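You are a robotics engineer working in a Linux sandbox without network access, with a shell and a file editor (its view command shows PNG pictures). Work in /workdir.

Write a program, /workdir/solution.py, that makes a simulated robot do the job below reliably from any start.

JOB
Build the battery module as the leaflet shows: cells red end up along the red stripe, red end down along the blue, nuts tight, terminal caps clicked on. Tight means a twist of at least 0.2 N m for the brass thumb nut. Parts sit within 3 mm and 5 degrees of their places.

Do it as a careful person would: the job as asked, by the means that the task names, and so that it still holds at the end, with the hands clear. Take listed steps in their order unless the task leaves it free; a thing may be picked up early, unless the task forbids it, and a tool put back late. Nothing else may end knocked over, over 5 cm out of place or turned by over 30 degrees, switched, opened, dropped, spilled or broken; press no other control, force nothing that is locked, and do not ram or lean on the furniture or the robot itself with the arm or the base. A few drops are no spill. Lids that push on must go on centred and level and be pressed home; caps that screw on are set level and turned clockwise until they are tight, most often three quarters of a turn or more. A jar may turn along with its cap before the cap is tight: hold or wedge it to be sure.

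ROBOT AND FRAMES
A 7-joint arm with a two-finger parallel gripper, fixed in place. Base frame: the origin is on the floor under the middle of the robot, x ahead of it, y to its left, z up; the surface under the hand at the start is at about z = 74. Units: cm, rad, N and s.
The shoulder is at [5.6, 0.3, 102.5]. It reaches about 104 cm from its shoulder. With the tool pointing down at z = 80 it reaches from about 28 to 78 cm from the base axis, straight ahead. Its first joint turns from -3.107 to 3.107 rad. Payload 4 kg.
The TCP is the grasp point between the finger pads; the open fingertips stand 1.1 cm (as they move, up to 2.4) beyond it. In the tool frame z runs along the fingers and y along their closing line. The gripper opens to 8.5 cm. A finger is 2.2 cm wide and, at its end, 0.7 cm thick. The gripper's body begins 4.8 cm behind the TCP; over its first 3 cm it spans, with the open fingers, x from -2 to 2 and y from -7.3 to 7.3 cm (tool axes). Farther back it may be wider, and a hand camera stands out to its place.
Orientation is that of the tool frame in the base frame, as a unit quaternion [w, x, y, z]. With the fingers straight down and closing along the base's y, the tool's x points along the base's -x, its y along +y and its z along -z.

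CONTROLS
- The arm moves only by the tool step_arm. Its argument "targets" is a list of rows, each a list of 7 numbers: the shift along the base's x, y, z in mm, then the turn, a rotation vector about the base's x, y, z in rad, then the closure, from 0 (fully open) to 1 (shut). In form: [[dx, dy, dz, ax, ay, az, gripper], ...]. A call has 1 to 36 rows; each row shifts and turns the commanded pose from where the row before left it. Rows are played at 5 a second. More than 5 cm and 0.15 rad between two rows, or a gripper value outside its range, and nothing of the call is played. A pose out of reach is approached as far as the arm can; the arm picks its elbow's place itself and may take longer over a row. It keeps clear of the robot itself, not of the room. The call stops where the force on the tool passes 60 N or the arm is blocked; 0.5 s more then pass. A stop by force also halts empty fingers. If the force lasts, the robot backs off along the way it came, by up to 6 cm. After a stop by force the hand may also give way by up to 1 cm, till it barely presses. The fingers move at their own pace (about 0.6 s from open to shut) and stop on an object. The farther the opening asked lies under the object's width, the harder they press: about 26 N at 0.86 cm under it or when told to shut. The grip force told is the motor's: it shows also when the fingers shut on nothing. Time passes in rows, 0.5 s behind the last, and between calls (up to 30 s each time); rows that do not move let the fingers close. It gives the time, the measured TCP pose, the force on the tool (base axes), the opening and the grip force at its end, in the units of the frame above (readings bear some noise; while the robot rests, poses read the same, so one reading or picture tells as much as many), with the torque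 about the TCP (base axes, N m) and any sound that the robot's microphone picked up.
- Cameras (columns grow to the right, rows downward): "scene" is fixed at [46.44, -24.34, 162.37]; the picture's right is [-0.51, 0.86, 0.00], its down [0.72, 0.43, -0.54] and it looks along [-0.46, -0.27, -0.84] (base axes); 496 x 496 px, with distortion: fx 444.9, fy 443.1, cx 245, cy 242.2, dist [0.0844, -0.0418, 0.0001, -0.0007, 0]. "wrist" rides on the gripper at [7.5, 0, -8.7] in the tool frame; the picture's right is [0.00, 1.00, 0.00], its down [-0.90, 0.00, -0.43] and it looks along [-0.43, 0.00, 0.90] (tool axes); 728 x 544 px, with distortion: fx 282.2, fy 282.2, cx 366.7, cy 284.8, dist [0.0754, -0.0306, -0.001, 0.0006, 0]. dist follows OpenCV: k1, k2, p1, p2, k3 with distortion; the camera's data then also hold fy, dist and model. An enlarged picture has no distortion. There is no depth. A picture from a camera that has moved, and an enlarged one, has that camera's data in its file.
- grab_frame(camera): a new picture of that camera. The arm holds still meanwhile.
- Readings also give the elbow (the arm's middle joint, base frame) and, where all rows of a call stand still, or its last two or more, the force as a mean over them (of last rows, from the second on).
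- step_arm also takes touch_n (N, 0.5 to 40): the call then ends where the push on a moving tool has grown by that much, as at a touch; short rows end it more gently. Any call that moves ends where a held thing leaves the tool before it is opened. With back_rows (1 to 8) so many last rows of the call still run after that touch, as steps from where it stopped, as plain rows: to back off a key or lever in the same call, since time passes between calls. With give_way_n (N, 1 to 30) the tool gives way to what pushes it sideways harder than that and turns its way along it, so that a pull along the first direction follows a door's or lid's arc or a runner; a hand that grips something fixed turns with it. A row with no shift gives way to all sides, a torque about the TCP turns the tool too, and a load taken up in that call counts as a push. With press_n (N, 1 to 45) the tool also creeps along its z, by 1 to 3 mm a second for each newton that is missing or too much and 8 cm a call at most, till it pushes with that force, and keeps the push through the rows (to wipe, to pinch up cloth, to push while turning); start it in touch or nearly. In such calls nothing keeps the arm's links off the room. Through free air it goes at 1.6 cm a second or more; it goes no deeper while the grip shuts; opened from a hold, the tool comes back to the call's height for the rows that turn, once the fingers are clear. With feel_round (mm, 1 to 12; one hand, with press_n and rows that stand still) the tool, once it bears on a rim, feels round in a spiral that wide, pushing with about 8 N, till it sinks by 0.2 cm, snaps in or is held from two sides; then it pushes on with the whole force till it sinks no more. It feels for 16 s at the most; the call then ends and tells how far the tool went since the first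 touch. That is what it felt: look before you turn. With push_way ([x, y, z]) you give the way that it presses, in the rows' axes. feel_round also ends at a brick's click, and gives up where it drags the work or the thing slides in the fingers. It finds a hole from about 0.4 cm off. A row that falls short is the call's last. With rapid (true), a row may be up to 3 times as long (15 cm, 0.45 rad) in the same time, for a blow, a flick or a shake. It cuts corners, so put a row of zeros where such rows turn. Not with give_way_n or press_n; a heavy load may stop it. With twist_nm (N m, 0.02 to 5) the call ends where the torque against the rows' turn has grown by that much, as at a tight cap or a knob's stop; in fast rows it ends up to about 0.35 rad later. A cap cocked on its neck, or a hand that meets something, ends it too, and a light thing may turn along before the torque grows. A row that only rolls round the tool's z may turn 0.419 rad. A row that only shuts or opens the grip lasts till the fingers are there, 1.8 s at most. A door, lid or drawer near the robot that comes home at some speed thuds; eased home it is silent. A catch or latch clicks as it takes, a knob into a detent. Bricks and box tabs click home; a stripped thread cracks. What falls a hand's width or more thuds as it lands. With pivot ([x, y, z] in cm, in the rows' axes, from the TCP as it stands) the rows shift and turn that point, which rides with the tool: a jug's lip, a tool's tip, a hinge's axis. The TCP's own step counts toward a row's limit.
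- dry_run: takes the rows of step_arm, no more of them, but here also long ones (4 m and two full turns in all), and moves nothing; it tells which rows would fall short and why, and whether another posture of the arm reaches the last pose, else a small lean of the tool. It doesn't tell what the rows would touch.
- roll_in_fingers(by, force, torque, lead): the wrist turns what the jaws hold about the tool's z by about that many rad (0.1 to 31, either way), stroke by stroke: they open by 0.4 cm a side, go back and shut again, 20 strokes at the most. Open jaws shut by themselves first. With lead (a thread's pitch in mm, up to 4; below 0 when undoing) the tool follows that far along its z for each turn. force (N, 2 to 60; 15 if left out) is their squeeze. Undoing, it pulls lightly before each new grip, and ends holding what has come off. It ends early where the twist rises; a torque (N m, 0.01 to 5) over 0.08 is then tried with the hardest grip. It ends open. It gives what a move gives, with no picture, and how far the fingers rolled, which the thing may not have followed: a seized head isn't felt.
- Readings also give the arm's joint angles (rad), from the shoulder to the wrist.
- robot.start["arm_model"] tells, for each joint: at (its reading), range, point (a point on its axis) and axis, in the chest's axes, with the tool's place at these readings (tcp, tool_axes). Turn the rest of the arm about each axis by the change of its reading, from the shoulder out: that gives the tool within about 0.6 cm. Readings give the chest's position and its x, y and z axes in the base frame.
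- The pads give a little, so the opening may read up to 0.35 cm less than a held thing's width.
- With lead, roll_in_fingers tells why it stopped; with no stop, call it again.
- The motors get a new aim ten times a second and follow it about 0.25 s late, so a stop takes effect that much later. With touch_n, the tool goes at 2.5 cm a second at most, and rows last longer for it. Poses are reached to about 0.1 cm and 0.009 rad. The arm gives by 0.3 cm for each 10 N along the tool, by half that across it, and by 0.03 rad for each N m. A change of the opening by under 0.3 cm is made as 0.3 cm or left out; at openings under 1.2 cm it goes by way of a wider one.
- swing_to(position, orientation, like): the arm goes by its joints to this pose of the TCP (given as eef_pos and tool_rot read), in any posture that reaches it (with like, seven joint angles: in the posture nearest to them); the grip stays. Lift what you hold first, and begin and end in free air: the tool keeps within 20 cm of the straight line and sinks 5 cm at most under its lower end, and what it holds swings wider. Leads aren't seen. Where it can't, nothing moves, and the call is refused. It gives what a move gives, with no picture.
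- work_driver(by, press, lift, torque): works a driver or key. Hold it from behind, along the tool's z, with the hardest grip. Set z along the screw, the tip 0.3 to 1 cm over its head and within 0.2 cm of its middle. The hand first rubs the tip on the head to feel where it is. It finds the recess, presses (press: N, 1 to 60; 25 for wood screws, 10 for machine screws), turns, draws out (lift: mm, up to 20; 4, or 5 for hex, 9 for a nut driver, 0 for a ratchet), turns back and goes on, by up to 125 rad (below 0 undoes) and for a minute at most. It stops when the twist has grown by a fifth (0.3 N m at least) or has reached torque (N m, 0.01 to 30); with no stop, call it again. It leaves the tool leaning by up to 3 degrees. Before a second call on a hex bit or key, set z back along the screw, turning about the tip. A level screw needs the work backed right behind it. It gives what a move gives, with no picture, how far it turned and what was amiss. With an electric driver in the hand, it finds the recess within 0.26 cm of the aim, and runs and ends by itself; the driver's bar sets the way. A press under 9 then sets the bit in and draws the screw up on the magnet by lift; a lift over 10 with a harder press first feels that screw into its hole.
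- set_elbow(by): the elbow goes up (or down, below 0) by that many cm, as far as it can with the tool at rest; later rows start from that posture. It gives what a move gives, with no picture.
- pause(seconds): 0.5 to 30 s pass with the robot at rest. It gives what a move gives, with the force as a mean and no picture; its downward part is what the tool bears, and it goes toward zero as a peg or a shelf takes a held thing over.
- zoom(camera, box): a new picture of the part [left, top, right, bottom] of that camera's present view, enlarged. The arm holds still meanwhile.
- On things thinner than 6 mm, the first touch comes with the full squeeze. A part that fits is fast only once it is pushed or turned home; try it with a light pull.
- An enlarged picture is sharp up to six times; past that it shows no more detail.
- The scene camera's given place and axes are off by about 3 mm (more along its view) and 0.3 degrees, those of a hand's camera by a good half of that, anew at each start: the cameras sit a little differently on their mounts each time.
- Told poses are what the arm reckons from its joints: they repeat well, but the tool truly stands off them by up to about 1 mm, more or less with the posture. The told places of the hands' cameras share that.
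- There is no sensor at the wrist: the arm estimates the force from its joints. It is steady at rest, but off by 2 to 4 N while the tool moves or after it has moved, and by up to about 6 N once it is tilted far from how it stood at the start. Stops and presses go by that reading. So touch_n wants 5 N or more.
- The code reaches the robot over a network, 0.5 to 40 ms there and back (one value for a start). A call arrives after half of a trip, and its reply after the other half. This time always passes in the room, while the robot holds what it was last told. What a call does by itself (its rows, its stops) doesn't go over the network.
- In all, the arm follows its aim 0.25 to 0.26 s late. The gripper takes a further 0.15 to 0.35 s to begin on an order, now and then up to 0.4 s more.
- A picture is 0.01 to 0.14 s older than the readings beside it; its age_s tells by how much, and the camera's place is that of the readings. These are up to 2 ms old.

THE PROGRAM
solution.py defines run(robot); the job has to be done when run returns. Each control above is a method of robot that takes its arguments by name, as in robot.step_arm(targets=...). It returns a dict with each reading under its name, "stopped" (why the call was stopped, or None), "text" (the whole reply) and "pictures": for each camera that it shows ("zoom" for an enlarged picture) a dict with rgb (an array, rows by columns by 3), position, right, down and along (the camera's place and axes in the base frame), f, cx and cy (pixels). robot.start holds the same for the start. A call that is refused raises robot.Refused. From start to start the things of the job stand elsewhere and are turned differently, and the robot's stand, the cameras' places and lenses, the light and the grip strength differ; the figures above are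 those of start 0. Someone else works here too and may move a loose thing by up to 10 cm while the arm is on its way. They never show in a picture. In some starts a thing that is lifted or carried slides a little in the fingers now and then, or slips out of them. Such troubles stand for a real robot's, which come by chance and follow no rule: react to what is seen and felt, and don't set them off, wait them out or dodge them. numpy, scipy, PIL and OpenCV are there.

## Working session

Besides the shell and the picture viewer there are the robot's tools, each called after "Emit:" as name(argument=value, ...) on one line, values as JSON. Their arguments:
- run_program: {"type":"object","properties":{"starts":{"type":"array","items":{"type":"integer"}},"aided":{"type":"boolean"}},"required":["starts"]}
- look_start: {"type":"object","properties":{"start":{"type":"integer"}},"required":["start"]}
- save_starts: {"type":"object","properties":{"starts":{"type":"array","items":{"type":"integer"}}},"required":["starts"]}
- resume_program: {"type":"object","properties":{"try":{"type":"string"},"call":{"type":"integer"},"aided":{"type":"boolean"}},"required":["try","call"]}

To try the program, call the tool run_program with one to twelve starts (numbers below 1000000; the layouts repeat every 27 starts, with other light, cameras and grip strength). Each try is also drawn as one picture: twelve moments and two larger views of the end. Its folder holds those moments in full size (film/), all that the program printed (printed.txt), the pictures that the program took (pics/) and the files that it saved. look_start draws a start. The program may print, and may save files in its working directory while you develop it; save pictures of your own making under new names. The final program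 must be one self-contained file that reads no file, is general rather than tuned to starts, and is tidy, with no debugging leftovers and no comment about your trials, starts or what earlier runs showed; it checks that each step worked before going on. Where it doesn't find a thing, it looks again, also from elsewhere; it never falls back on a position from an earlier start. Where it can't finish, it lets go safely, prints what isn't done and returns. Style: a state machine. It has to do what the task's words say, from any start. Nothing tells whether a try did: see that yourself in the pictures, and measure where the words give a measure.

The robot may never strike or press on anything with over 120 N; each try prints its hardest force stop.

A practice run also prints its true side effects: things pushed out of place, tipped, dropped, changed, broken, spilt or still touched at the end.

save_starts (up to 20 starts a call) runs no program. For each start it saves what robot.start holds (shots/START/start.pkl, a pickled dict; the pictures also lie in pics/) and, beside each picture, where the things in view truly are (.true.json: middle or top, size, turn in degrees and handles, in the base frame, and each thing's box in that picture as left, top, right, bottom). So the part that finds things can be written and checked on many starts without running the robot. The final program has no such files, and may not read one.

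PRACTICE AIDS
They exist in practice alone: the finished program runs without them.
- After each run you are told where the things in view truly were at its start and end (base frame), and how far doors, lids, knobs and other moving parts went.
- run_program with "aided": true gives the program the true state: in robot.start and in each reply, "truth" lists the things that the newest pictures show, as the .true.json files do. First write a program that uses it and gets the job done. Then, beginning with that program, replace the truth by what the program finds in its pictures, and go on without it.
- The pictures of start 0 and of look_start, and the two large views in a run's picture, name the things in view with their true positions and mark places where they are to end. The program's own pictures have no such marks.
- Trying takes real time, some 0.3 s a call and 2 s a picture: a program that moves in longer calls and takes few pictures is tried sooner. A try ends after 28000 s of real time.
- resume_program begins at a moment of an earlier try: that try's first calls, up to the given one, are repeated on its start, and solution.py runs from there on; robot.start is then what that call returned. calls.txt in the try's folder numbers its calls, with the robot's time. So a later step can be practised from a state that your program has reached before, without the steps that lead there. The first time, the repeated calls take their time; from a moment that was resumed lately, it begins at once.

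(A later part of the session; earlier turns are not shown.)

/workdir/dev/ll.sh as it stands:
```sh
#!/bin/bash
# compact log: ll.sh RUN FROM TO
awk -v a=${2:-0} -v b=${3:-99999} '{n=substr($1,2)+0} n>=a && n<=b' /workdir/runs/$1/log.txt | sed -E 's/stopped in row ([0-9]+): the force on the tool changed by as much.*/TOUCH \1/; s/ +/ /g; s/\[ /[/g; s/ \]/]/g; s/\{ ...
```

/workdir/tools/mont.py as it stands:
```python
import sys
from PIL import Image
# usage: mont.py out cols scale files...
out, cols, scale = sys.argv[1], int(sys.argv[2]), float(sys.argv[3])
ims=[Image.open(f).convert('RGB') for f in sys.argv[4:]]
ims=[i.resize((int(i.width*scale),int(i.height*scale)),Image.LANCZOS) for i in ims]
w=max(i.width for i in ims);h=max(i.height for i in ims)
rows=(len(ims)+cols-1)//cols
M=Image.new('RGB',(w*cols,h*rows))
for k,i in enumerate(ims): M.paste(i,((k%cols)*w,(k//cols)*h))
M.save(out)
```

```bash
cd /workdir && cat src/60_plan.py
```

```text
# ---------------------------------------------------------------- grips

@dataclass(frozen=True)
class Hold:
    """How an upright part is taken."""
    centre: tuple           # the point of the part that comes between the pads
    lowest: float           # how far down the fingertips may go, from the part's underside
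    width: float
    is_round: bool
    lift: float = 3.5       # how far it has to rise straight up


HOLDS = {
    'base': Hold((0, 0, 2.6), 1.5, 6.2, False, 0.5),
    'cooler': Hold((0, 0, 1.6), 0.6, 1.6, False),
    'cell': Hold((0, 0, 5.8), 4.95, 1.8, True, 7.2),
    'frame': Hold((0, 0, 2.2), 1.25, 1.7, True),
    'bar': Hold((2.6, 0, 1.1), 0.5, 1.2, True),
    'clamp': Hold((0, 0, 0.45), 0.1, 5.4, False),
    'nut': Hold((0, 0, 0.9), 0.25, 2.6, True),
    'red cap': Hold((0, 0, 0.9), 0.25, 1.5, True),
    'black cap': Hold((0, 0, 0.9), 0.25, 1.5, True),
}


@dataclass(frozen=True)
class Handle:
    """Two opposite sides of a part that the pads can take, however it lies."""
    low: tuple              # corners of the area of contact, drawn midway between the two sides
    high: tuple
    width: float
    across: tuple = ()      # the closing direction; without one, any at right angles to the part's z
    floor: float = -99.0    # height on the part that the fingertips have to stay above
    fall: float = 0.0       # how far they may stand beyond the side on which the part is to be set down

    def points(self, pitch):
        counts = np.maximum(np.ceil(np.subtract(self.high, self.low) / pitch), 1)
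        return self.low + lattice(*((np.arange(n) + 0.5) / n for n in counts)) * np.subtract(self.high, self.low)

    def closings(self, down):
        """The closing directions that are about level when gravity points this way."""
        angles = np.arctan2(down[1], down[0]) + YAWS
        round_about = np.c_[np.cos(angles), np.sin(angles), 0 * angles]
        ways = np.outer((1, -1), self.across) if self.across else round_about
        return ways[np.abs(ways @ down) < 0.65]


HANDLES = {
    'cooler': (Handle((-4.8, 0, 0.1), (4.8, 0, 2.5), 1.6, (0, 1, 0)),
               Handle((-4.8, -0.6, 1.3), (4.8, 0.6, 1.3), 2.6, (0, 0, 1))),
    'cell': (Handle((0, 0, 0), (0, 0, CELL_LENGTH), 1.8),
             Handle((-0.3, -0.3, 3.25), (0.3, 0.3, 3.25), CELL_LENGTH, (0, 0, 1))),
    'frame': (Handle((0, 0, 1.1), (0, 0, 3.1), 1.7, floor=1.0), Handle((-8, 0, 0), (8, 0, 0.9), 6.0, (0, 1, 0))),
    'bar': (Handle((2.6, 0, 0.4), (2.6, 0, 1.5), 1.2, floor=0.35),
            Handle((-5, 0, 0), (5, 0, 0.3), 1.55, (0, 1, 0), fall=0.4)),
    'clamp': (Handle((-8, 0, 0), (8, 0, 0.8), 5.4, (0, 1, 0)),),
    'nut': (Handle((0, 0, 0.5), (0, 0, 1.3), 2.6, fall=0.3),
            Handle((-0.6, -0.6, 0.7), (0.6, 0.6, 0.7), 1.4, (0, 0, 1))),
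    **dict.fromkeys(('red cap', 'black cap'), (Handle((0, 0, 0), (0, 0, 1.35), 1.5, fall=0.4),
                                               Handle((-0.4, -0.4, 0.75), (0.4, 0.4, 0.75), 1.5, (0, 0, 1), fall=0.2))),
}
YAWS = np.arange(24) * np.pi / 12
TILTS = np.radians([0, 18, -18, 35, -35, 45, -45, 55, -55])
ROUND_SIDE = None
WRIST_SKIN = (palm_solids() + wrist_solids()).skin(1.6)
WRIST_CORNERS = np.vstack((palm_solids() + wrist_solids()).hulls())


@dataclass
class Grip:
    tool: np.ndarray        # where the tool goes to take the part
    in_hand: np.ndarray     # the part's pose in the tool's frame once it is held
    centre: np.ndarray      # the point between the pads, in the part's frame
    side: np.ndarray        # the part's direction that is to point down when it is let go
    width: float
    lift: float
    cost: float
    spare: float = 0.0      # how much wider than that the part is before the fingers turn it straight
    opening: float = 0.0
    way: np.ndarray = field(default_factory=UP.copy)    # the hand comes from this direction and leaves in it


@functools.lru_cache(maxsize=None)
def hand_skin(opening):
    return finger_solids(opening).skin(0.45), np.vstack([knuckle_solids(opening).skin(1.1), WRIST_SKIN])


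def upright_grips(thing, tilts=(0, 0.1, -0.1, 0.2, -0.2, 0.33, -0.33, 0.47, 0.6)):
    """Grips from above on a standing part, leaning more or less."""
    hold = HOLDS[thing.name]
    flip = RED_END_DOWN if thing.name == 'cell' and thing.pose[2, 2] < 0 else UPRIGHT
    centre = np.array(hold.centre, float)

    def tool(yaw, tilt, roll):
        axes = pointing_down(yaw, tilt, roll)
        tip_height = hold.lowest + 1.1 * abs(np.sin(tilt)) + (hold.width / 2 + 0.3) * abs(np.sin(roll))
        beyond = (centre[2] - tip_height) / -axes[2, 2]
        return flip @ pose(centre + axes[:, 2] * (beyond - tip_depth(hold.width)), axes)

    rolls = [0] if hold.is_round else [roll for roll in np.arange(-3, 4) / 10 if abs(roll) * hold.width < 0.7]
    return [Grip(thing.pose @ tool(yaw, tilt, roll), inverse(tool(yaw, tilt, 0)), carry(flip, centre), -flip[:3, 2],
                 hold.width, hold.lift, 4 * abs(tilt) + 0.3 * (tilt < 0) + 12 * abs(roll))
            for tilt in tilts for roll in rolls for yaw in (YAWS if hold.is_round else (0, np.pi))]


def attitudes(name, upright=True):
    """Groups of the sides with which a part can be set down: first the right one, then one new grip from it, then two.

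    A flat part that lies upside down is leant on its end, to fall the right way.
    """
    if name == 'cooler':
        return [-UP], [(1, 0, 0), (-1, 0, 0)], [(0, 1, 0), (0, -1, 0), UP]
    if KINDS[name].span:
        return [-UP], [(0.966, 0, -0.259), (-0.966, 0, -0.259)], [UP]
    return ([-UP], [ROUND_SIDE], [UP])[::1 if upright else -1]


def facing(sides, direction):
    """Of these sides of a part, the one that lies nearest to a direction."""
    return max((unit(direction * (1, 1, 0) if side is ROUND_SIDE else side) for side in sides), key=direction.dot)


def fingertip_places(handle, axes, floors):
    """Places for the fingertips on a handle, drawn back behind each floor (a normal and a distance along it)."""
    tips = handle.points(1.4)
    offsets = lattice((-0.6, 0, 0.6), 0, (0.4, 1.0)) if len(tips) < 3 else [UP]
    tips = (tips[:, None] + offsets @ axes.T).reshape(-1, 3)
    for normal, limit in floors * 6:
        corner = np.abs(normal @ axes[:, :2]) @ (1.1, handle.width / 2 + 0.5)
        back = normal - (normal @ axes[:, 1]) * axes[:, 1]
        tips -= np.outer(np.maximum(tips @ normal + corner + 0.16 - limit, 0), back / max(back @ back, 0.1))
    return tips


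def pinches(thing, sides):
    """Grips on a part in any attitude with which it can be set down on one of these sides."""
    shape, down, grips = thing.kind.shape, -thing.pose[2, :3], []
    for handle in HANDLES[thing.name]:
        contact = handle.points(0.1)
        for y, tilt in itertools.product(handle.closings(down), TILTS):
            z = turn(y * tilt) @ unit(down - (down @ y) * y)
            axes, side = np.column_stack([np.cross(y, z), y, z]), facing(sides, z)
            if side @ z < 0.55 or abs(side @ y) > 0.3:
                continue
            underside = (shape.skin @ side).max()
            floors = [(side, underside + handle.fall), (-UP, -handle.floor), (down, (shape.skin @ down).max())]
            leaning = 1.5 * (angle_between(z, down) ** 2 + angle_between(z, side) ** 2) + 5 * abs(y @ down)
            for tip in fingertip_places(handle, axes, floors):
                tool = pose(tip - z * tip_depth(handle.width), axes)
                beside, _, ahead = ((contact - tip) @ axes).T
                inside = np.minimum(1.1 - np.abs(beside), np.minimum(-ahead, 2.5 + ahead))
                touched = contact[inside > 0]
                if len(touched) < 4 or (carry(tool, WRIST_CORNERS) @ side).max() > underside - 0.4:
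                    continue
                fall = max(0.0, tip @ side + 1.1 * abs(side @ axes[:, 0]) - underside)
                looseness = 0.5 / min(np.ptp(touched, axis=0).max(), 2.0) + 0.3 / inside.max()
                lever = distance(touched.mean(0), thing.kind.middle)
                grips.append(Grip(thing.pose @ tool, inverse(tool), touched.mean(0), side, handle.width,
                                  max(HOLDS[thing.name].lift, 5.0), leaning + looseness + 2 * fall + 0.12 * lever))
    return grips


def last_resorts(thing):
    """Grips that set a part down as it lies. Those on a round part may be skew: the fingers then turn it straight."""
    grips = pinches(thing, [-levelled(thing.kind, thing.pose)[2, :3]])
    for grip, angle in itertools.product(grips, [0.0] if thing.kind.span else (0.0, 0.35, -0.35, 0.7, -0.7)):
        pivot = pose(carry(thing.pose, grip.centre))
        tool = pivot @ at(yaw=angle) @ inverse(pivot) @ grip.tool
        beside, across, _ = carry(inverse(tool), thing.skin).T
        spare = np.ptp(across[np.abs(beside) < 1.3]) - grip.width if angle else 0.0
        yield replace(grip, tool=tool, spare=max(spare, 0.0), cost=grip.cost + 3 * abs(angle))


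# ---------------------------------------------------------------- plans

RAKE_OPENING = 6.0
RAKE_GAP = 0.5              # between the fingers and the plate as they come down behind it


@dataclass
class Plan:
    thing: Thing
    grip: Grip
    goal: np.ndarray        # where the part is to go: in the base's frame if it is mounted
    mounts: bool
    cost: float


def supposing(thing, T, test):
    """The outcome of a test with the thing imagined set down at another pose."""
    present = thing.pose, thing.askew
    thing.pose, thing.askew = T, False
    try:
        return test()
    finally:
        thing.pose, thing.askew = present


def hand_room(tool, opening, solids, own=Solids()):
    """Least gap between the hand and the table or the solids. Its upper part wants more, also from its own load."""
    fingers, upper = (carry(tool, points) for points in hand_skin(round(opening, 1)))
    if fingers[:, 2].min() < TABLE + 0.05:
        return -1.0
    return min(solids.gap(fingers, 2.0).min(), (solids + own).gap(upper, 2.4).min() - 0.4,
               upper[:, 2].min() - TABLE - 0.2)


def crowding(room):
    return np.inf if room < 0.08 else 0.5 / (room + 0.15)


def way_out(thing, grip, others):
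    """Cost and direction of the better way to an askew part and back: from above, or along the fingers."""
    options = []
    for way, penalty in ((UP, 0.0), (-grip.tool[:3, 2], 0.3)):
        shifts = np.outer((0.8, 1.6, 3.0, 5.0), way)
        room = min(hand_room(shifted(grip.tool, shift), grip.opening, others) for shift in shifts)
        clash = max(0.0, -others.gap(thing.skin + shifts[:, None]).min())
        options.append((crowding(room) + 6 * clash + penalty, way))
    return min(options, key=lambda option: option[0])


class Planner:
    def __init__(self, world, arm):
        self.world, self.arm = world, arm
        self.shunned = []           # tool poses at which the present step has gone wrong
        self.visited = []           # places from which the camera has looked closely in this step
        self.track = Solids()       # the room that is kept free for sliding the base

    def overhang(self, tool):
        return self.world.ground.overhang(carry(tool, WRIST_CORNERS))

    def effort(self, tool, rise):
        """Cost of coming down to a tool pose from so far above."""
        failures = sum(distance(T[:2, 3], tool[:2, 3]) < 1.5 and lean_between(T, tool) < 0.15 for T in self.shunned)
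        return max(strain(tool), strain(shifted(tool, UP * rise))) + 0.7 * failures + self.overhang(tool)

    # ---- taking and mounting

    def usable(self, thing, grips):
        """The grips that the arm can take without touching anything else, with their costs; the likeliest first."""
        others = self.world.solids(but=[thing])
        for grip in grips:
            grip.cost += self.effort(grip.tool, grip.lift)
        for grip in sorted((grip for grip in grips if np.isfinite(grip.cost)), key=lambda grip: grip.cost):
            options = []
            for play, penalty in ((1.4, 0.0), (0.7, 0.5)):
                opening = grip.width + grip.spare + play
                tool = shifted(grip.tool, grip.tool[:3, 2] * min(0.0, tip_depth(grip.width) - tip_depth(opening)))
                options.append((crowding(hand_room(tool, opening, others, thing.solids)) + penalty, opening))
                if options[0][0] < 0.8:
                    break
            cost, grip.opening = min(options)
            if thing.askew and np.isfinite(cost):
                detour, grip.way = way_out(thing, grip, others)
                cost += detour
            if np.isfinite(cost):
                hidden = others.crossed(carry(thing.pose, thing.kind.shape.edges[::6, :3]), carry(grip.tool, CAMERA))
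                yield grip, grip.cost + cost + 2.0 * hidden.mean() ** 2

    def ease(self, thing, grips):
        """Cost of the likeliest of these grips; infinite if none can be taken."""
        return next((cost for _, cost in self.usable(thing, grips)), np.inf)

    def mount(self, thing, step, base):
        """The best grip and seat for mounting a part that stands the right way up, or None."""
        others = self.world.solids(but=[thing])
        costs, best = {}, None
        for grip, cost in self.usable(thing, upright_grips(thing)):
            if best and grip.cost + 0.4 > best.cost:
                break
            cost += 0.1 * lean_between(grip.tool, self.arm.pose)
            for seat in step.seats(thing):
                tool = base.pose @ seat @ inverse(grip.in_hand)
                key = np.round(tool, 2).tobytes()
                if key not in costs:
                    costs[key] = (self.effort(tool, SAFE_HEIGHT - 0.7 - step.place[2])
                                  + step.preference(inverse(base.pose) @ tool))
                    if np.isfinite(costs[key]):
                        costs[key] += crowding(hand_room(tool, grip.width + 0.5, others))
                total = cost + costs[key]
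                if np.isfinite(total) and (best is None or total < best.cost):
                    best = Plan(thing, grip, seat, True, total)
        return best

    # ---- setting down

    def free_spots(self, thing, others):
        """Places on the bare table, well within reach, with room round them; the best first."""
        ground = self.world.ground
        spots, room = ground.bare_spots(thing.solids)
        if not len(spots):
            return
        room = np.minimum(room, others.gap(spots + 0.2 * UP, 14.0))
        merit = (np.minimum(room, thing.kind.radius + 10) + 0.3 * np.minimum(ground.margin(spots), 18)
                 - 0.1 * np.linalg.norm(spots - thing.middle, axis=1))
        reach = np.linalg.norm(spots[:, :2] - SHOULDER[:2], axis=1)
        merit[(room < min(thing.kind.radius, 4.0) + 2.5) | (reach < 36) | (reach > 64)] = -np.inf
        while np.isfinite(merit.max()):
            spot = spots[np.argmax(merit)]
            merit[np.linalg.norm(spots - spot, axis=1) < 5] = -np.inf
            yield spot

    def placings(self, thing, grip):
        """Poses in which a part that is held with this grip can be let go on the table, with their costs."""
        others, skin = self.world.solids(but=[thing]) + self.track, thing.kind.shape.skin
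        level = turn(shortest_turn(grip.in_hand[:3, :3] @ grip.side, UP)) @ grip.in_hand[:3, :3]
        tips = carry(inverse(grip.in_hand), hand_skin(round(grip.width, 1))[0])
        height = max((skin @ grip.side).max(), (tips @ grip.side).max() + 0.1)
        for spot in itertools.islice(self.free_spots(thing, others), 14):
            options = []
            for yaw in bearing_of(spot) + YAWS:
                axes = pointing_down(yaw) @ level
                part = pose(spot + UP * height - axes @ skin.mean(0) * (1, 1, 0), axes)
                tool = part @ inverse(grip.in_hand)
                if self.overhang(tool) < 1:
                    options.append((self.effort(tool, 8) + 0.15 * lean_between(tool, grip.tool), tool, part))
            clear = ((part, effort) for effort, tool, part in sorted(options, key=lambda option: option[0])
                     if effort < 3 and others.gap(carry(part, skin)).min() > 1.5
                     and hand_room(tool, grip.width + 1.0, others) > 0.3)
            yield from itertools.islice(clear, 0, 12, 3)

    def relocate(self, thing, grips, follow_up=lambda: 0.0):
        """A plan that takes a part with one of these grips and sets it down elsewhere, or None.

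        follow_up gives the cost of going on with the part from the place that it is imagined at.
        """
        options = [(grip, cost + 0.1 * lean_between(grip.tool, self.arm.pose))
                   for grip, cost in itertools.islice(self.usable(thing, grips), 12)]
        for grip, cost in sorted(options, key=lambda option: option[1])[:3]:
            plans = (Plan(thing, grip, goal, False, cost + effort + 5 + supposing(thing, goal, follow_up))
                     for goal, effort in itertools.islice(self.placings(thing, grip), 16))
            plans = list(itertools.islice((plan for plan in plans if np.isfinite(plan.cost)), 5))
            if plans:
                return min(plans, key=lambda plan: plan.cost)
        return None

    def righting(self, thing, upright, follow_up=lambda: 0.0):
        """A plan that sets a part down the right way up, else as few grips away from that as it can, or None."""
        for sides in attitudes(thing.name, upright):
            plan = self.relocate(thing, pinches(thing, sides), follow_up)
            if plan:
                return plan

            def follow_up(better=sides):
                return self.ease(thing, pinches(thing, better))
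        return self.relocate(thing, list(last_resorts(thing))) if thing.askew else None

    def setting_aside(self, held, grip, upright):
        """A plan that sets the held part down in the best attitude that its grip allows, or None."""
        along = grip.in_hand[2, :3]
        for side in [facing(sides, along) for sides in attitudes(held.name, upright)] + [along]:
            if side @ along > 0.5:
                for goal, effort in self.placings(held, replace(grip, side=side)):
                    return Plan(held, replace(grip, side=side), goal, False, effort)
        return None

    # ---- bringing things within reach

    def raking(self, plate):
        """Tool poses that hook the fingertips behind a far plate and draw it within reach, or None."""
        away = unit(plate.pose[:3, 1] * (1, 1, 0)) * np.sign(plate.pose[:3, 1] @ outward(plate.middle))
        rack = self.world.one('rack')
        others, obstacles = self.world.solids(but=[plate]), self.world.solids(but=[plate, rack])
        draws = []
        for draw in np.arange(1.0, 12.0):
            nearer = shifted(plate.pose, -away * draw)
            falls_off = rack and plate.pose[2, 3] > TABLE + 0.6 and (rack.middle - nearer[:3, 3]) @ away > 6
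            if falls_off or obstacles.gap(carry(nearer, border(17.6, 5.4, 0.6, 0.6)[0])).min() < 0.5:
                break
            ease = supposing(plate, nearer, lambda: self.ease(plate, upright_grips(plate)))
            draws.append((max(ease, 1.2), draw if np.isfinite(ease) else -draw))
        for tilt in np.arange(0.3, 1.15, 0.05) if draws else ():
            axes = pointing_down(np.arctan2(away[1], away[0]), tilt)
            corner = plate.pose[:3, 3] + away * (2.7 + 0.65 * np.tan(tilt) + RAKE_GAP) + UP * 0.15
            hook = pose(corner - axes @ (-1.1, 0, tip_depth(RAKE_OPENING)), axes)
            if max(strain(hook), strain(shifted(hook, UP * 4))) < 0.6 and hand_room(hook, RAKE_OPENING, others) > 0.1:
                return hook, shifted(hook, -away * (abs(min(draws)[1]) + RAKE_GAP))
        return None

    def dragging(self, thing):
        """A tool pose that sets the shut fingertips on top of a part, and a shift toward free room; or None."""
        others, skin = self.world.solids(but=[thing]), thing.skin
        body, tops = skin[skin[:, 2] > skin[:, 2].min() + 0.25], skin[skin[:, 2] > skin[:, 2].max() - 0.15]
        tops = tops[np.argsort(np.linalg.norm(tops - thing.middle, axis=1))][:24:4]
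        ways = []
        for way in circle(0, 0, 0, 3.5, 16):
            gaps = others.gap(body + np.outer((0, 0.15, 0.3, 0.6, 1), way)[:, None], 3.0)
            if gaps.min() > min(gaps[0].min(), 0.0) - 0.15 and self.world.ground.margin(thing.middle + way)[0] > 4:
                ways.append((0.3 * max(0.0, reach_of(thing.middle + way) - 64) - gaps[-1].mean(), way))
        ways, options = sorted(ways, key=lambda way: way[0])[:4], []
        for top, yaw, tilt in itertools.product(tops, YAWS, (0.2, 0.5, 0.8, 1.0, -0.2, -0.5)):
            axes = pointing_down(yaw, tilt)
            tool = pose(top - axes @ (-1.1 * np.sign(tilt), 0, tip_depth(0)), axes)
            cost = self.effort(tool, 4) + abs(tilt) + 0.1 * distance(top, thing.middle)
            options += [(cost + penalty, tool, way) for penalty, way in ways if np.isfinite(cost)]
        for _, tool, way in sorted(options, key=lambda option: option[0]):
            shifts = (0.1 * way - 0.2 * UP, 0.5 * way, way, -2 * tool[:3, 2], -4.5 * tool[:3, 2])
            if all(hand_room(shifted(tool, shift), 0.0, others) > 0.05 for shift in shifts):
                return tool, way
        return None

    def site_ok(self, T):
        """Whether all steps can be done on a base that stands there."""
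        posts = carry(T, [(POST_X, 0, 0), (-POST_X, 0, 0)])
        sockets = carry(T, [(x, y, 0) for x, y in SOCKETS])
        if max(map(reach_of, posts)) > 69.6 or max(map(reach_of, sockets)) > 68.4 or reach_of(T[:3, 3]) < 40:
            return False
        swept = np.vstack([circle(*post[:2], TABLE + 19.5, 10.7, 24) for post in posts])
        return all(leaflet.solids.gap(swept).min() > 1.0 for leaflet in self.world.all('leaflet'))

    def new_site(self, base):
        """Grip and goal for sliding the base to where it can be worked on, and the parts in its way; or None.

        It is too heavy to be lifted at arm's length.
        """
        world, away = self.world, outward(base.middle)
        stands = sum((thing.solids for thing in world.things if thing.name in ('tray', 'rack')), Solids())
        loose = [thing for thing in world.things if thing.name in HANDLES and stands.gap(thing.skin).min() > 0.5]
        fixed, rim = world.solids(but=[base] + loose), border(19.6, 10.0, (0.15, 1.2), 0.6)[0]
        moves = sorted(itertools.product(np.arange(-12, 30), np.arange(-30, 31), np.arange(-10, 11) * 0.15),
                       key=lambda move: np.hypot(move[0], move[1]) + 9 * abs(move[2]))
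        goals = (shifted(base.pose @ at(yaw=spin), aside * np.cross(UP, away) - inward * away)
                 for inward, aside, spin in moves)
        goals = (goal for goal in goals if self.site_ok(shifted(goal, 0.6 * outward(goal[:3, 3])))
                 and world.ground.margin(carry(goal, rim)).min() > 5 and fixed.gap(carry(goal, rim)).min() > 1.6)
        grips = [grip for grip, _ in self.usable(base, upright_grips(base, tilts=(0, 0.1, -0.1, 0.2, 0.3)))]
        options = []
        for rank, goal in enumerate(itertools.islice(goals, 600)):
            way = line(base.pose, goal, 1.0)
            grip = next((grip for grip in grips[:6]
                         if all(np.isfinite(strain(T @ inverse(grip.in_hand), STRETCH + 1)) for T in way)), None)
            if grip and fixed.gap(np.vstack([carry(T, rim) for T in way]), 1.0).min() > 0.5:
                track = Solids(np.array(way) @ base.kind.shape.solids.poses[0], [(9.8, 5.0, 0.6)] * len(way), [0] * len(way))
                track.halves[-1] += 1.0
                blockers = [thing for thing in loose if track.gap(thing.skin).min() < 0.5]
                options.append((len(blockers) + rank / 600, grip, goal, track, blockers))
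                if not blockers:
                    break
        return min(options, key=lambda option: option[0])[1:] if options else None

    # ---- moving and looking

    def vantage(self, points, but=()):
        """The tool pose from which the camera sees these points best, and otherwise than before."""
        middle, blockers, solids = points.mean(0), self.world.solids(but), self.world.solids()
        back = 7.0 + 1.2 * np.linalg.norm(points - middle, axis=1).max()
        options = []
        for yaw, tilt, more in itertools.product(bearing_of(middle) + YAWS[::2], (-0.2, 0.25, 0.6, 0.9), (0, 5, 12)):
            axes = pointing_down(yaw, tilt)
            tool = within_reach(pose(middle - axes @ (3, 0, back + more), axes))
            sight = middle - carry(tool, CAMERA)
            alike = sum(max(0.0, 1 - angle_between(sight, middle - eye)) for eye in self.visited
                        if distance(middle, eye) < 2 * np.linalg.norm(sight))
            options.append((self.effort(tool, 0) + 0.06 * np.linalg.norm(sight) + 1.5 * alike + 0.4 * abs(tilt - 0.4)
                            + 3 * max(0.0, angle_between(sight, axes @ (-0.3, 0, 1)) - 0.3)
                            + 1.5 * np.var(points @ unit(sight)) / np.var(points, axis=0).sum()
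                            + 0.1 * lean_between(tool, self.arm.pose)
                            + 3 * blockers.crossed(points, middle - sight).mean(), tool))
        for cost, tool in sorted(options, key=lambda option: option[0]):
            if np.isfinite(cost) and hand_room(tool, FULL_OPENING, solids) > 1.5:
                self.visited.append(carry(tool, CAMERA))
                return tool
        raise Setback('there is no place to look from')

    def way(self, start, goal, opening, load):
        """Poses that lead from start to goal above the things on the table; load is held, in the tool's frame."""
        others = self.world.solids(but=[self.world.held])
        points = np.vstack([*hand_skin(round(opening, 1)), load])[::2]

        def room(poses):
            return others.gap(np.vstack([carry(T, points) for T in poses]), 1.5).min()

        def raised(T, height, inward):
            T = shifted(T, UP * max(0.0, TABLE + height - carry(T, points)[:, 2].min()))
            return within_reach(shifted(T, -inward * outward(T[:3, 3])))

        wanted = min(0.8, room([start]), room([goal])) - 0.1
        short = distance(start[:3, 3], goal[:3, 3]) < 6 and lean_between(start, goal) < 0.45
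        detours = [(0, 0)] * int(short) + [(8.3, 0), (SAFE_HEIGHT, 0), (SAFE_HEIGHT, 8), (15, 8), (15, 16), (28, 20)]
        options = []
        for height, inward in detours:
            corners = [start, raised(start, height, 0), raised(start, height, inward),
                       raised(goal, height, inward), raised(goal, height, 0), goal]
            legs = [sweep(a, b) for a, b in zip(corners, corners[1:]) if np.abs(a - b).max() > 1e-3]
            poses = sum(legs, []) or [goal]
            options.append((room([T for a, b in zip([start] + poses, poses) for T in line(a, b, 1.5)]), poses))
            if options[-1][0] >= wanted:
                return poses
        return max(options, key=lambda option: option[0])[1]
```

```bash
cd /workdir/runs/023_start91 && python ../../tools/mont.py ../../out/m.png 2 0.9 v0271.jpg v0274.jpg v0285.jpg v0296.jpg
```

```text
(no output)
```

View /workdir/out/m.png

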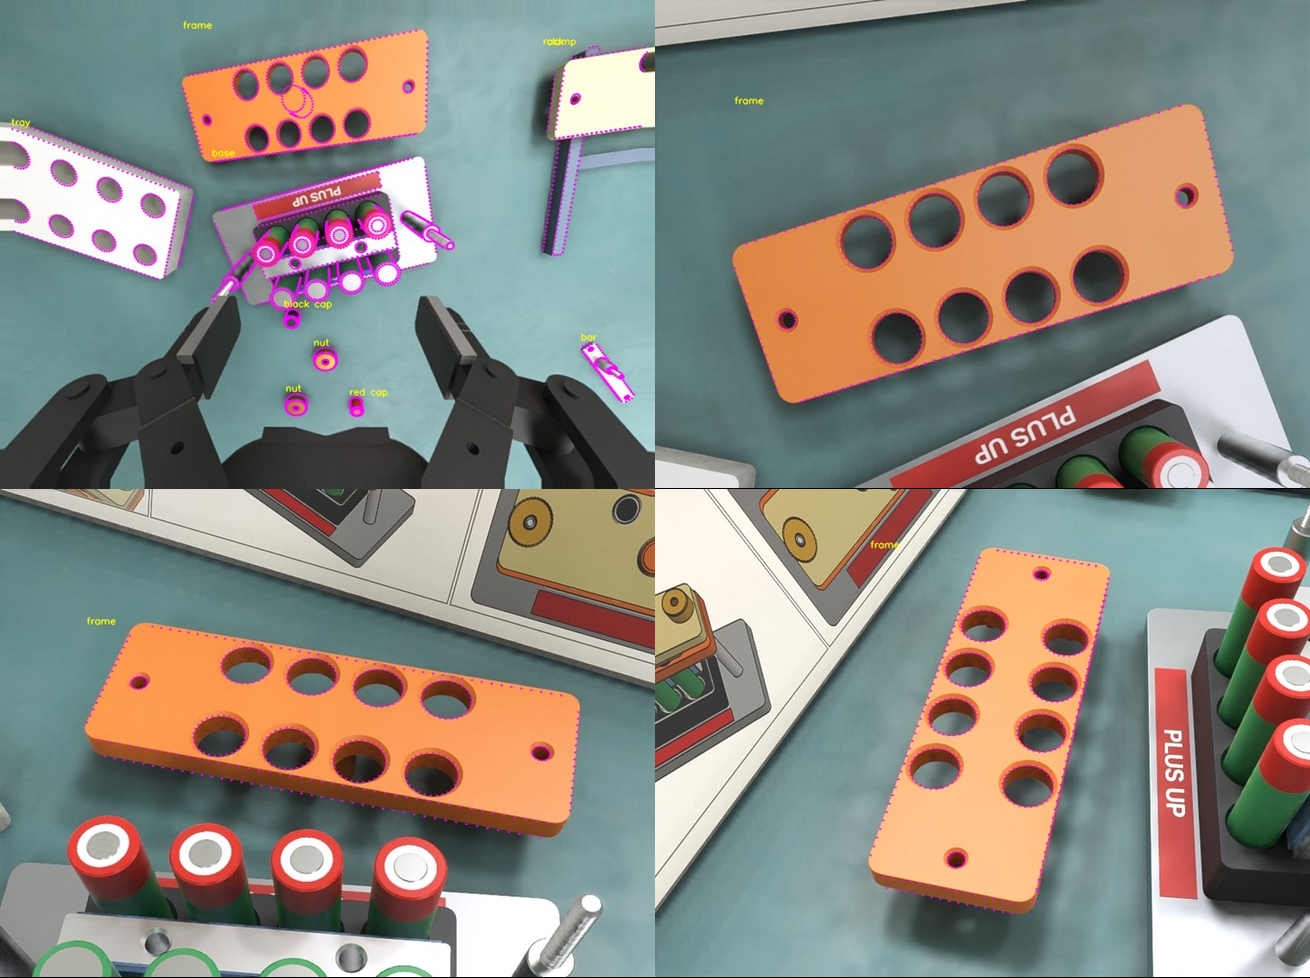

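```bash
cd /workdir && W=200 dev/ll.sh 023_start89 292 352 | grep -v -E "STATE (choose|approach|recover)"; echo ......; W=250 dev/ll.sh 023_start89 418 475 | grep -E "roll|STATE|fit|PRINT"
```

```text
[292 513s] 2r [0. 0. 0.] p [55.71, -10.26, 84.99] F [-0.4, -1.6, 0.6] w 1.72 j37 -0.0 0.2 
[292 515s] STATE verify nickel bus bar
[293 515s] 2r [0. 0. 4.775] p [55.66, -10.27, 89.46] F [0.8, -0.3, -1.3] w 1.72 j37 -0.0 0.2 
[294 516s] 2r [0. 0. 0.] p [55.66, -10.27, 89.45] F [0.8, -0.2, -1.1] w 8.48 j37 -0.0 0.2 
[295 518s] update 295 0.8s
[295 518s] fit 295 module sup 0.80 sh 0.92 d [0. 0.002 0.005] r [0. 0. -0.] at [53.26 -12.279 74.005]
[295 518s] fit 295 bar sup 0.91 sh 0.99 d [-0.001 -0.009 -0.033] r [-0.001 0. 0.] at [54.995 -12.777 81.972]
[296 518s] 23r [-18.189 -55.071 -4.656] p [37.54, -65.27, 84.75] F [-0.2, -0.9, -0.5] w 8.48 j37 -0.2 1.8 
[297 525s] update 297 0.5s
[297 525s] STATE take clamp plate
[297 525s] plan clamp mounts cost 2.96 w 5.4 open 6.8 z [0.07 -0.08 -0.99] way [0. 0. 1.] c [0. 0. 0.45]
[298 525s] 3r [-0.125 -0.001 -2.754] p [37.39, -65.37, 82.26] F [-0.3, -1.9, -1.0] w 6.8 j37 -0.2 1.8 
[299 527s] 10r [-0.007 0.033 -4.619] T9 p [37.38, -65.28, 77.37] F [0.2, -0.7, -0.4] w 6.8 j37 -0.2 1.8 
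[300 529s] fit 300 clamp sup 0.99 sh 1.00 d [0.014 0.007 0.011] r [0.002 0.004 -0.001] at [37.527 -65.45 75.152]
[301 529s] 1r [0.016 0.006 0.] p [37.39, -65.29, 77.41] F [0.1, -0.7, -0.3] w 6.8 j37 -0.2 1.8 
[302 530s] 1r [0.001 -0.004 0.056] p [37.38, -65.29, 77.53] F [0.1, -0.5, -0.5] w 6.8 j37 -0.2 1.8 
[303 531s] 2r [0. 0. 0.] p [37.41, -65.38, 77.84] F [-0.1, 0.3, 2.7] w 4.43 j37 -0.2 1.8 
[304 532s] 2r [0. 0. 0.] p [37.42, -65.27, 77.46] F [-0.5, -0.2, -1.2] w 6.85 j37 -0.2 1.8 
[305 534s] 2r [0. 0. 4.5] p [37.38, -65.2, 81.93] F [-0.5, -1.0, -0.6] w 6.85 j37 -0.2 1.8 
[305 535s] PRINT Setback in take: the fingers closed to 4.43 cm, not on the part
[306 535s] 2r [0. 0. 5.533] p [37.38, -65.17, 87.57] F [-0.2, -0.7, -0.7] w 6.85 j37 -0.2 1.8 
[307 536s] 2r [0. 0. 0.] p [37.41, -65.27, 87.55] F [-0.1, -1.0, -0.7] w 8.53 j37 -0.2 1.8 
[308 537s] update 308 2.0s gone ['clamp[37.5 -65.4]'] new ['clamp[38.5 -66.5]'] missing {} clamp[38.5 -66.5 75.6]?z[-0. -0. 1.]m2.42
[308 537s] STATE examine clamp plate
[309 537s] 15r [-5.137 2.851 4.845] p [32.24, -62.42, 92.38] F [0.4, -0.2, -1.6] w 8.53 j37 -0.0 0.7 
[310 543s] update 310 1.8s clamp[38.5 -66.5 75.6]?z[0. -0. 1.]m2.42
[311 543s] pinpoint 311 5.7s clamp ['[38.45 -66.48 75.59] askew False z[0. -0. 1.] x[0.76 0.65 0.] merit 2.42 sup 0.99']
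[312 543s] 20r [6.047 -3.868 -7.595] p [38.24, -66.29, 84.71] F [-1.4, -0.5, -0.5] w 8.53 j37 0.4 -1.2 
[313 555s] update 313 0.5s
[313 555s] STATE take clamp plate
[313 555s] plan clamp mounts cost 2.88 w 5.4 open 6.8 z [0.06 -0.07 -1.] way [0. 0. 1.] c [0. 0. 0.45]
[314 555s] 3r [0.056 -0.055 -2.684] p [38.42, -66.39, 82.31] F [-0.4, 0.3, -0.3] w 6.85 j37 0.4 -1.2 
[315 557s] 1r [-0.099 0.056 -0.239] p [38.22, -66.24, 81.82] F [-0.4, -0.3, -0.2] w 6.85 j37 0.4 -1.2 
[316 558s] 1r [0.101 -0.094 0.251] p [38.35, -66.38, 82.07] F [-0.4, -0.6, -0.6] w 6.85 j37 0.4 -1.2 
[317 558s] 9r [-0.014 0.023 -4.5] T9 p [38.37, -66.37, 77.6] F [-1.0, -1.2, -1.3] w 6.85 j37 0.4 -1.2 
[318 561s] fit 318 clamp sup 0.99 sh 1.00 d [-0.008 -0.024 -0.007] r [-0.003 -0.004 -0.] at [38.439 -66.501 75.183]
[319 561s] 2r [0. 0. 0.] p [38.37, -66.45, 77.85] F [-0.9, -1.2, 1.2] w 4.43 j37 0.4 -1.2 
[320 562s] 2r [0. 0. 0.] p [38.34, -66.36, 77.57] F [-1.8, -0.1, -2.0] w 6.76 j37 0.4 -1.2 
[321 564s] 2r [0. 0. 4.5] p [38.32, -66.36, 82.15] F [0.2, 1.1, -0.7] w 6.76 j37 0.4 -1.2 
[321 564s] PRINT Setback in take: the fingers closed to 4.43 cm, not on the part
[322 564s] 2r [-0.273 0.577 5.488] p [38.04, -65.76, 87.55] F [-0.3, -1.0, -1.2] w 6.76 j37 0.4 -1.2 
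[323 566s] 2r [0. 0. 0.] p [38.03, -65.76, 87.57] F [-0.2, -0.8, -1.3] w 8.53 j37 0.4 -1.2 
[324 567s] update 324 2.4s clamp[38.9 -67.1 75.6]?z[-0.01 0. 1.]m2.42
[324 567s] STATE examine clamp plate
[325 567s] 13r [1.662 11.32 1.277] p [39.69, -54.46, 88.87] F [0.1, -1.6, -2.5] w 8.53 j37 0.6 -0.9 
[326 573s] update 326 2.4s clamp[38.9 -67.1 75.6]?z[-0.01 0.02 1.]m2.42
[327 573s] pinpoint 327 6.1s clamp ['[38.9 -67.11 75.6] askew False z[0. 0. 1.] x[0.76 0.65 -0.] merit 2.41 sup 0.99']
[328 573s] 12r [-0.604 -12.21 -4.051] p [39.13, -66.64, 84.85] F [0.1, 0.6, -0.4] w 8.53 j37 0.5 -1.3 
[329 585s] update 329 0.5s
[329 585s] STATE take clamp plate
[329 585s] plan clamp mounts cost 3.44 w 5.4 open 6.8 z [-0.09 -0.21 -0.97] way [0. 0. 1.] c [0. 0. 0.45]
[330 585s] 3r [-0.018 -0.01 -2.564] p [39.14, -66.65, 82.35] F [0.3, 0.6, -0.5] w 6.85 j37 0.5 -1.3 
[331 587s] 10r [-0.023 -0.005 -4.544] T9 p [39.14, -66.71, 77.74] F [0.9, 0.3, -1.6] w 6.85 j37 0.5 -1.3 
[332 590s] fit 332 clamp sup 0.99 sh 0.94 d [0.004 0.04 -0.028] r [-0.003 -0.01 0.002] at [38.907 -67.066 75.175]
[333 590s] 1r [-0. 0.042 0.] p [39.13, -66.75, 77.83] F [1.0, 0.2, -1.6] w 6.85 j37 0.5 -1.3 
[334 591s] 1r [-0.018 0.066 -0.034] p [39.14, -66.63, 77.83] F [1.0, 0.1, -1.6] w 6.85 j37 0.5 -1.3 
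[335 591s] 2r [0. 0. 0.] p [39.13, -66.63, 77.97] F [1.2, -1.2, 0.6] w 4.47 j37 0.5 -1.3 stopped in row 2: the held thing left the tool; the commanded pose is now the measured one 
[336 593s] 2r [0. 0. 0.] p [39.13, -66.62, 77.97] F [1.4, -0.1, -1.2] w 6.8 j37 0.5 -1.3 
[337 594s] 2r [0. 0. 4.5] p [39.17, -66.63, 82.39] F [0.3, 0.0, -0.6] w 6.8 j37 0.5 -1.3 
[337 596s] PRINT Setback in take: the fingers closed to 4.47 cm, not on the part
[338 596s] 2r [0. 0. 5.282] p [39.09, -66.57, 87.63] F [0.3, 0.4, -0.9] w 6.8 j37 0.5 -1.3 
[339 596s] 2r [0. 0. 0.] p [39.1, -66.59, 87.66] F [0.1, 0.4, -0.5] w 8.48 j37 0.5 -1.3 
[340 598s] update 340 2.4s clamp[39.3 -67.6 75.6]?z[-0.01 0.01 1.]m2.42
[340 598s] STATE examine clamp plate
[341 598s] 34r [-15.94 -0.008 -3.207] p [23.2, -66.63, 84.48] F [-0.2, -0.9, -2.4] w 8.48 j37 -0.5 1.8 
[342 608s] update 342 2.6s clamp[39.3 -67.6 75.6]?z[-0.01 0.01 1.]m2.42
[343 608s] pinpoint 343 6.1s clamp ['[39.41 -67.59 75.51] askew False z[-0.01 -0. 1.] x[0.75 0.66 0.01] merit 2.41 sup 0.99']
[344 608s] 19r [15.953 -0.17 0.318] p [39.14, -66.8, 84.79] F [-0.8, 0.1, -0.9] w 8.48 j37 -0.1 1.8 
[345 621s] update 345 0.4s
[345 621s] STATE take clamp plate
[345 621s] plan clamp mounts cost 3.85 w 5.4 open 6.8 z [-0. -0.14 -0.99] way [0. 0. 1.] c [0. 0. 0.45]
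[346 621s] 3r [0.276 -0.514 -2.708] p [39.47, -67.36, 82.25] F [-0.6, 0.4, -0.9] w 6.8 j37 -0.1 1.8 
[347 623s] 10r [-0.028 0.026 -4.582] T9 p [39.4, -67.29, 77.49] F [-0.7, 0.5, -1.1] w 6.8 j37 -0.1 1.8 
[348 626s] fit 348 clamp sup 0.99 sh 1.00 d [-0.069 0.021 0.042] r [-0.003 0.005 -0.002] at [39.341 -67.57 75.147]
[349 626s] 1r [-0.067 0.022 0.] p [39.31, -67.34, 77.49] F [-0.5, 0.7, -1.3] w 6.8 j37 -0.1 1.8 
[350 627s] 1r [0.019 0.027 0.048] p [39.32, -67.31, 77.62] F [-0.1, 0.7, -1.1] w 6.8 j37 -0.1 1.8 
[351 628s] 1r [0.014 0.012 -0.017] p [39.32, -67.32, 77.6] F [-0.3, 0.7, -1.2] w 6.8 j37 -0.1 1.8 
[352 629s] 1r [0.014 0.017 -0.007] p [39.42, -67.33, 77.59] F [-0.4, 0.8, -0.8] w 6.8 j37 -0.1 1.8 
......
[421 956s] fit 421 module sup 0.81 sh 0.62 d [0.011 0.029 0.03] r [-0.001 0. -0.003] at [53.268 -12.232 74.03]
[424 959s] roll_in_fingers {'by': 15.0, 'force': 30, 'lead': 1.0, 'torque': 0.32} p [51.13, -19.54, 85.51] F [-2.1, 0.1, -0.3] w 3.89 j37 0.6 -1.7 {'fingers rolled': 13.945, 'strokes': 7} 
[425 1033s] roll_in_fingers {'by': 15.0, 'force': 30, 'lead': 1.0, 'torque': 0.32} p [51.16, -19.57, 85.51] F [-1.2, -1.2, -1.2] w 3.76 j37 1.0 -3.0 {'fingers rolled': 14.137, 'strokes': 6} 
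[426 1107s] roll_in_fingers {'by': 15.0, 'force': 30, 'lead': 1.0, 'torque': 0.32} p [51.16, -19.59, 85.48] F [-0.8, 0.7, -0.5] w 3.8 j37 1.0 -2.9 {'fingers rolled': 9.442, 'strokes': 6} 
[426 1170s] PRINT Setback in tighten: the nut did not come tight
[426 1170s] STATE recover tightening of the second nut
[431 1177s] STATE choose tightening of the second nut
[431 1177s] STATE tighten tightening of the second nut
[436 1184s] fit 436 module sup 0.81 sh 0.62 d [-0.045 -0.036 0.004] r [0. -0. -0.002] at [53.212 -12.297 74.004]
[439 1186s] roll_in_fingers {'by': 15.0, 'force': 30, 'lead': 1.0, 'torque': 0.32} p [51.08, -19.55, 85.84] F [-0.9, 0.7, -1.8] w 3.93 j37 1.0 -3.0 {'fingers rolled': 8.744, 'strokes': 9} 
[440 1252s] roll_in_fingers {'by': 15.0, 'force': 30, 'lead': 1.0, 'torque': 0.32} p [51.05, -19.52, 86.08] F [-0.7, 0.4, -0.3] w 3.8 j37 0.5 -1.2 {'fingers rolled': 7.383, 'strokes': 5} 
[441 1313s] roll_in_fingers {'by': 15.0, 'force': 30, 'lead': 1.0, 'torque': 0.32} p [51.05, -19.52, 86.36] F [-0.7, 0.2, -1.0] w 3.93 j37 1.0 -3.0 {'fingers rolled': 14.661, 'strokes': 6} 
[441 1385s] PRINT Setback in tighten: the nut did not come tight
[441 1385s] STATE recover tightening of the second nut
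[446 1392s] STATE choose tightening of the second nut
[446 1392s] STATE tighten tightening of the second nut
[451 1398s] fit 451 module sup 0.81 sh 0.63 d [-0.052 -0.079 0.] r [0. 0. -0.005] at [53.205 -12.34 74.]
[454 1401s] roll_in_fingers {'by': 15.0, 'force': 30, 'lead': 1.0, 'torque': 0.32} p [51.06, -19.59, 85.89] F [0.4, -0.7, -0.8] w 3.8 j37 0.5 -1.3 {'fingers rolled': 9.913, 'strokes': 8} 
[455 1475s] roll_in_fingers {'by': 15.0, 'force': 30, 'lead': 1.0, 'torque': 0.32} p [51.16, -19.63, 86.05] F [-1.6, 0.2, -1.5] w 3.89 j37 1.0 -2.9 {'fingers rolled': 9.268, 'strokes': 8} 
[456 1536s] roll_in_fingers {'by': 15.0, 'force': 30, 'lead': 1.0, 'torque': 0.32} p [51.13, -19.61, 86.17] F [-0.6, 0.1, -1.3] w 3.89 j37 1.0 -2.9 {'fingers rolled': 12.566, 'strokes': 5} 
[456 1603s] PRINT Setback in tighten: the nut did not come tight
[456 1603s] STATE recover tightening of the second nut
[461 1610s] STATE choose tightening of the second nut
[461 1610s] STATE tighten tightening of the second nut
[466 1616s] fit 466 module sup 0.81 sh 0.62 d [-0.037 -0.071 -0.003] r [0. 0. -0.004] at [53.22 -12.332 73.997]
[469 1619s] roll_in_fingers {'by': 15.0, 'force': 30, 'lead': 1.0, 'torque': 0.32} p [51.05, -19.62, 85.82] F [0.2, -0.9, -1.5] w 3.8 j37 0.5 -1.3 {'fingers rolled': 6.807, 'strokes': 8} 
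[470 1682s] roll_in_fingers {'by': 15.0, 'force': 30, 'lead': 1.0, 'torque': 0.32} p [51.03, -19.63, 85.85] F [-2.0, -1.5, -1.1] w 3.97 j37 0.3 -0.5 the twist at the wrist rose to the torque asked for {'fingers rolled': 3.211, 'strokes': 4} 
[470 1713s] STATE verify tightening of the second nut
[475 1717s] fit 475 module sup 0.80 sh 0.74 d [-0.054 -0.101 0.011] r [0. -0. -0.006] at [53.203 -12.362 74.011]
[475 1717s] fit 475 nut sup 0.92 sh 1.00 d [-0.018 -0.025 0.066] r [0.006 -0.002 -0.] at [51.093 -19.695 83.125]
[475 1717s] STATE choose tightening of the first nut
[475 1717s] STATE tighten tightening of the first nut
```

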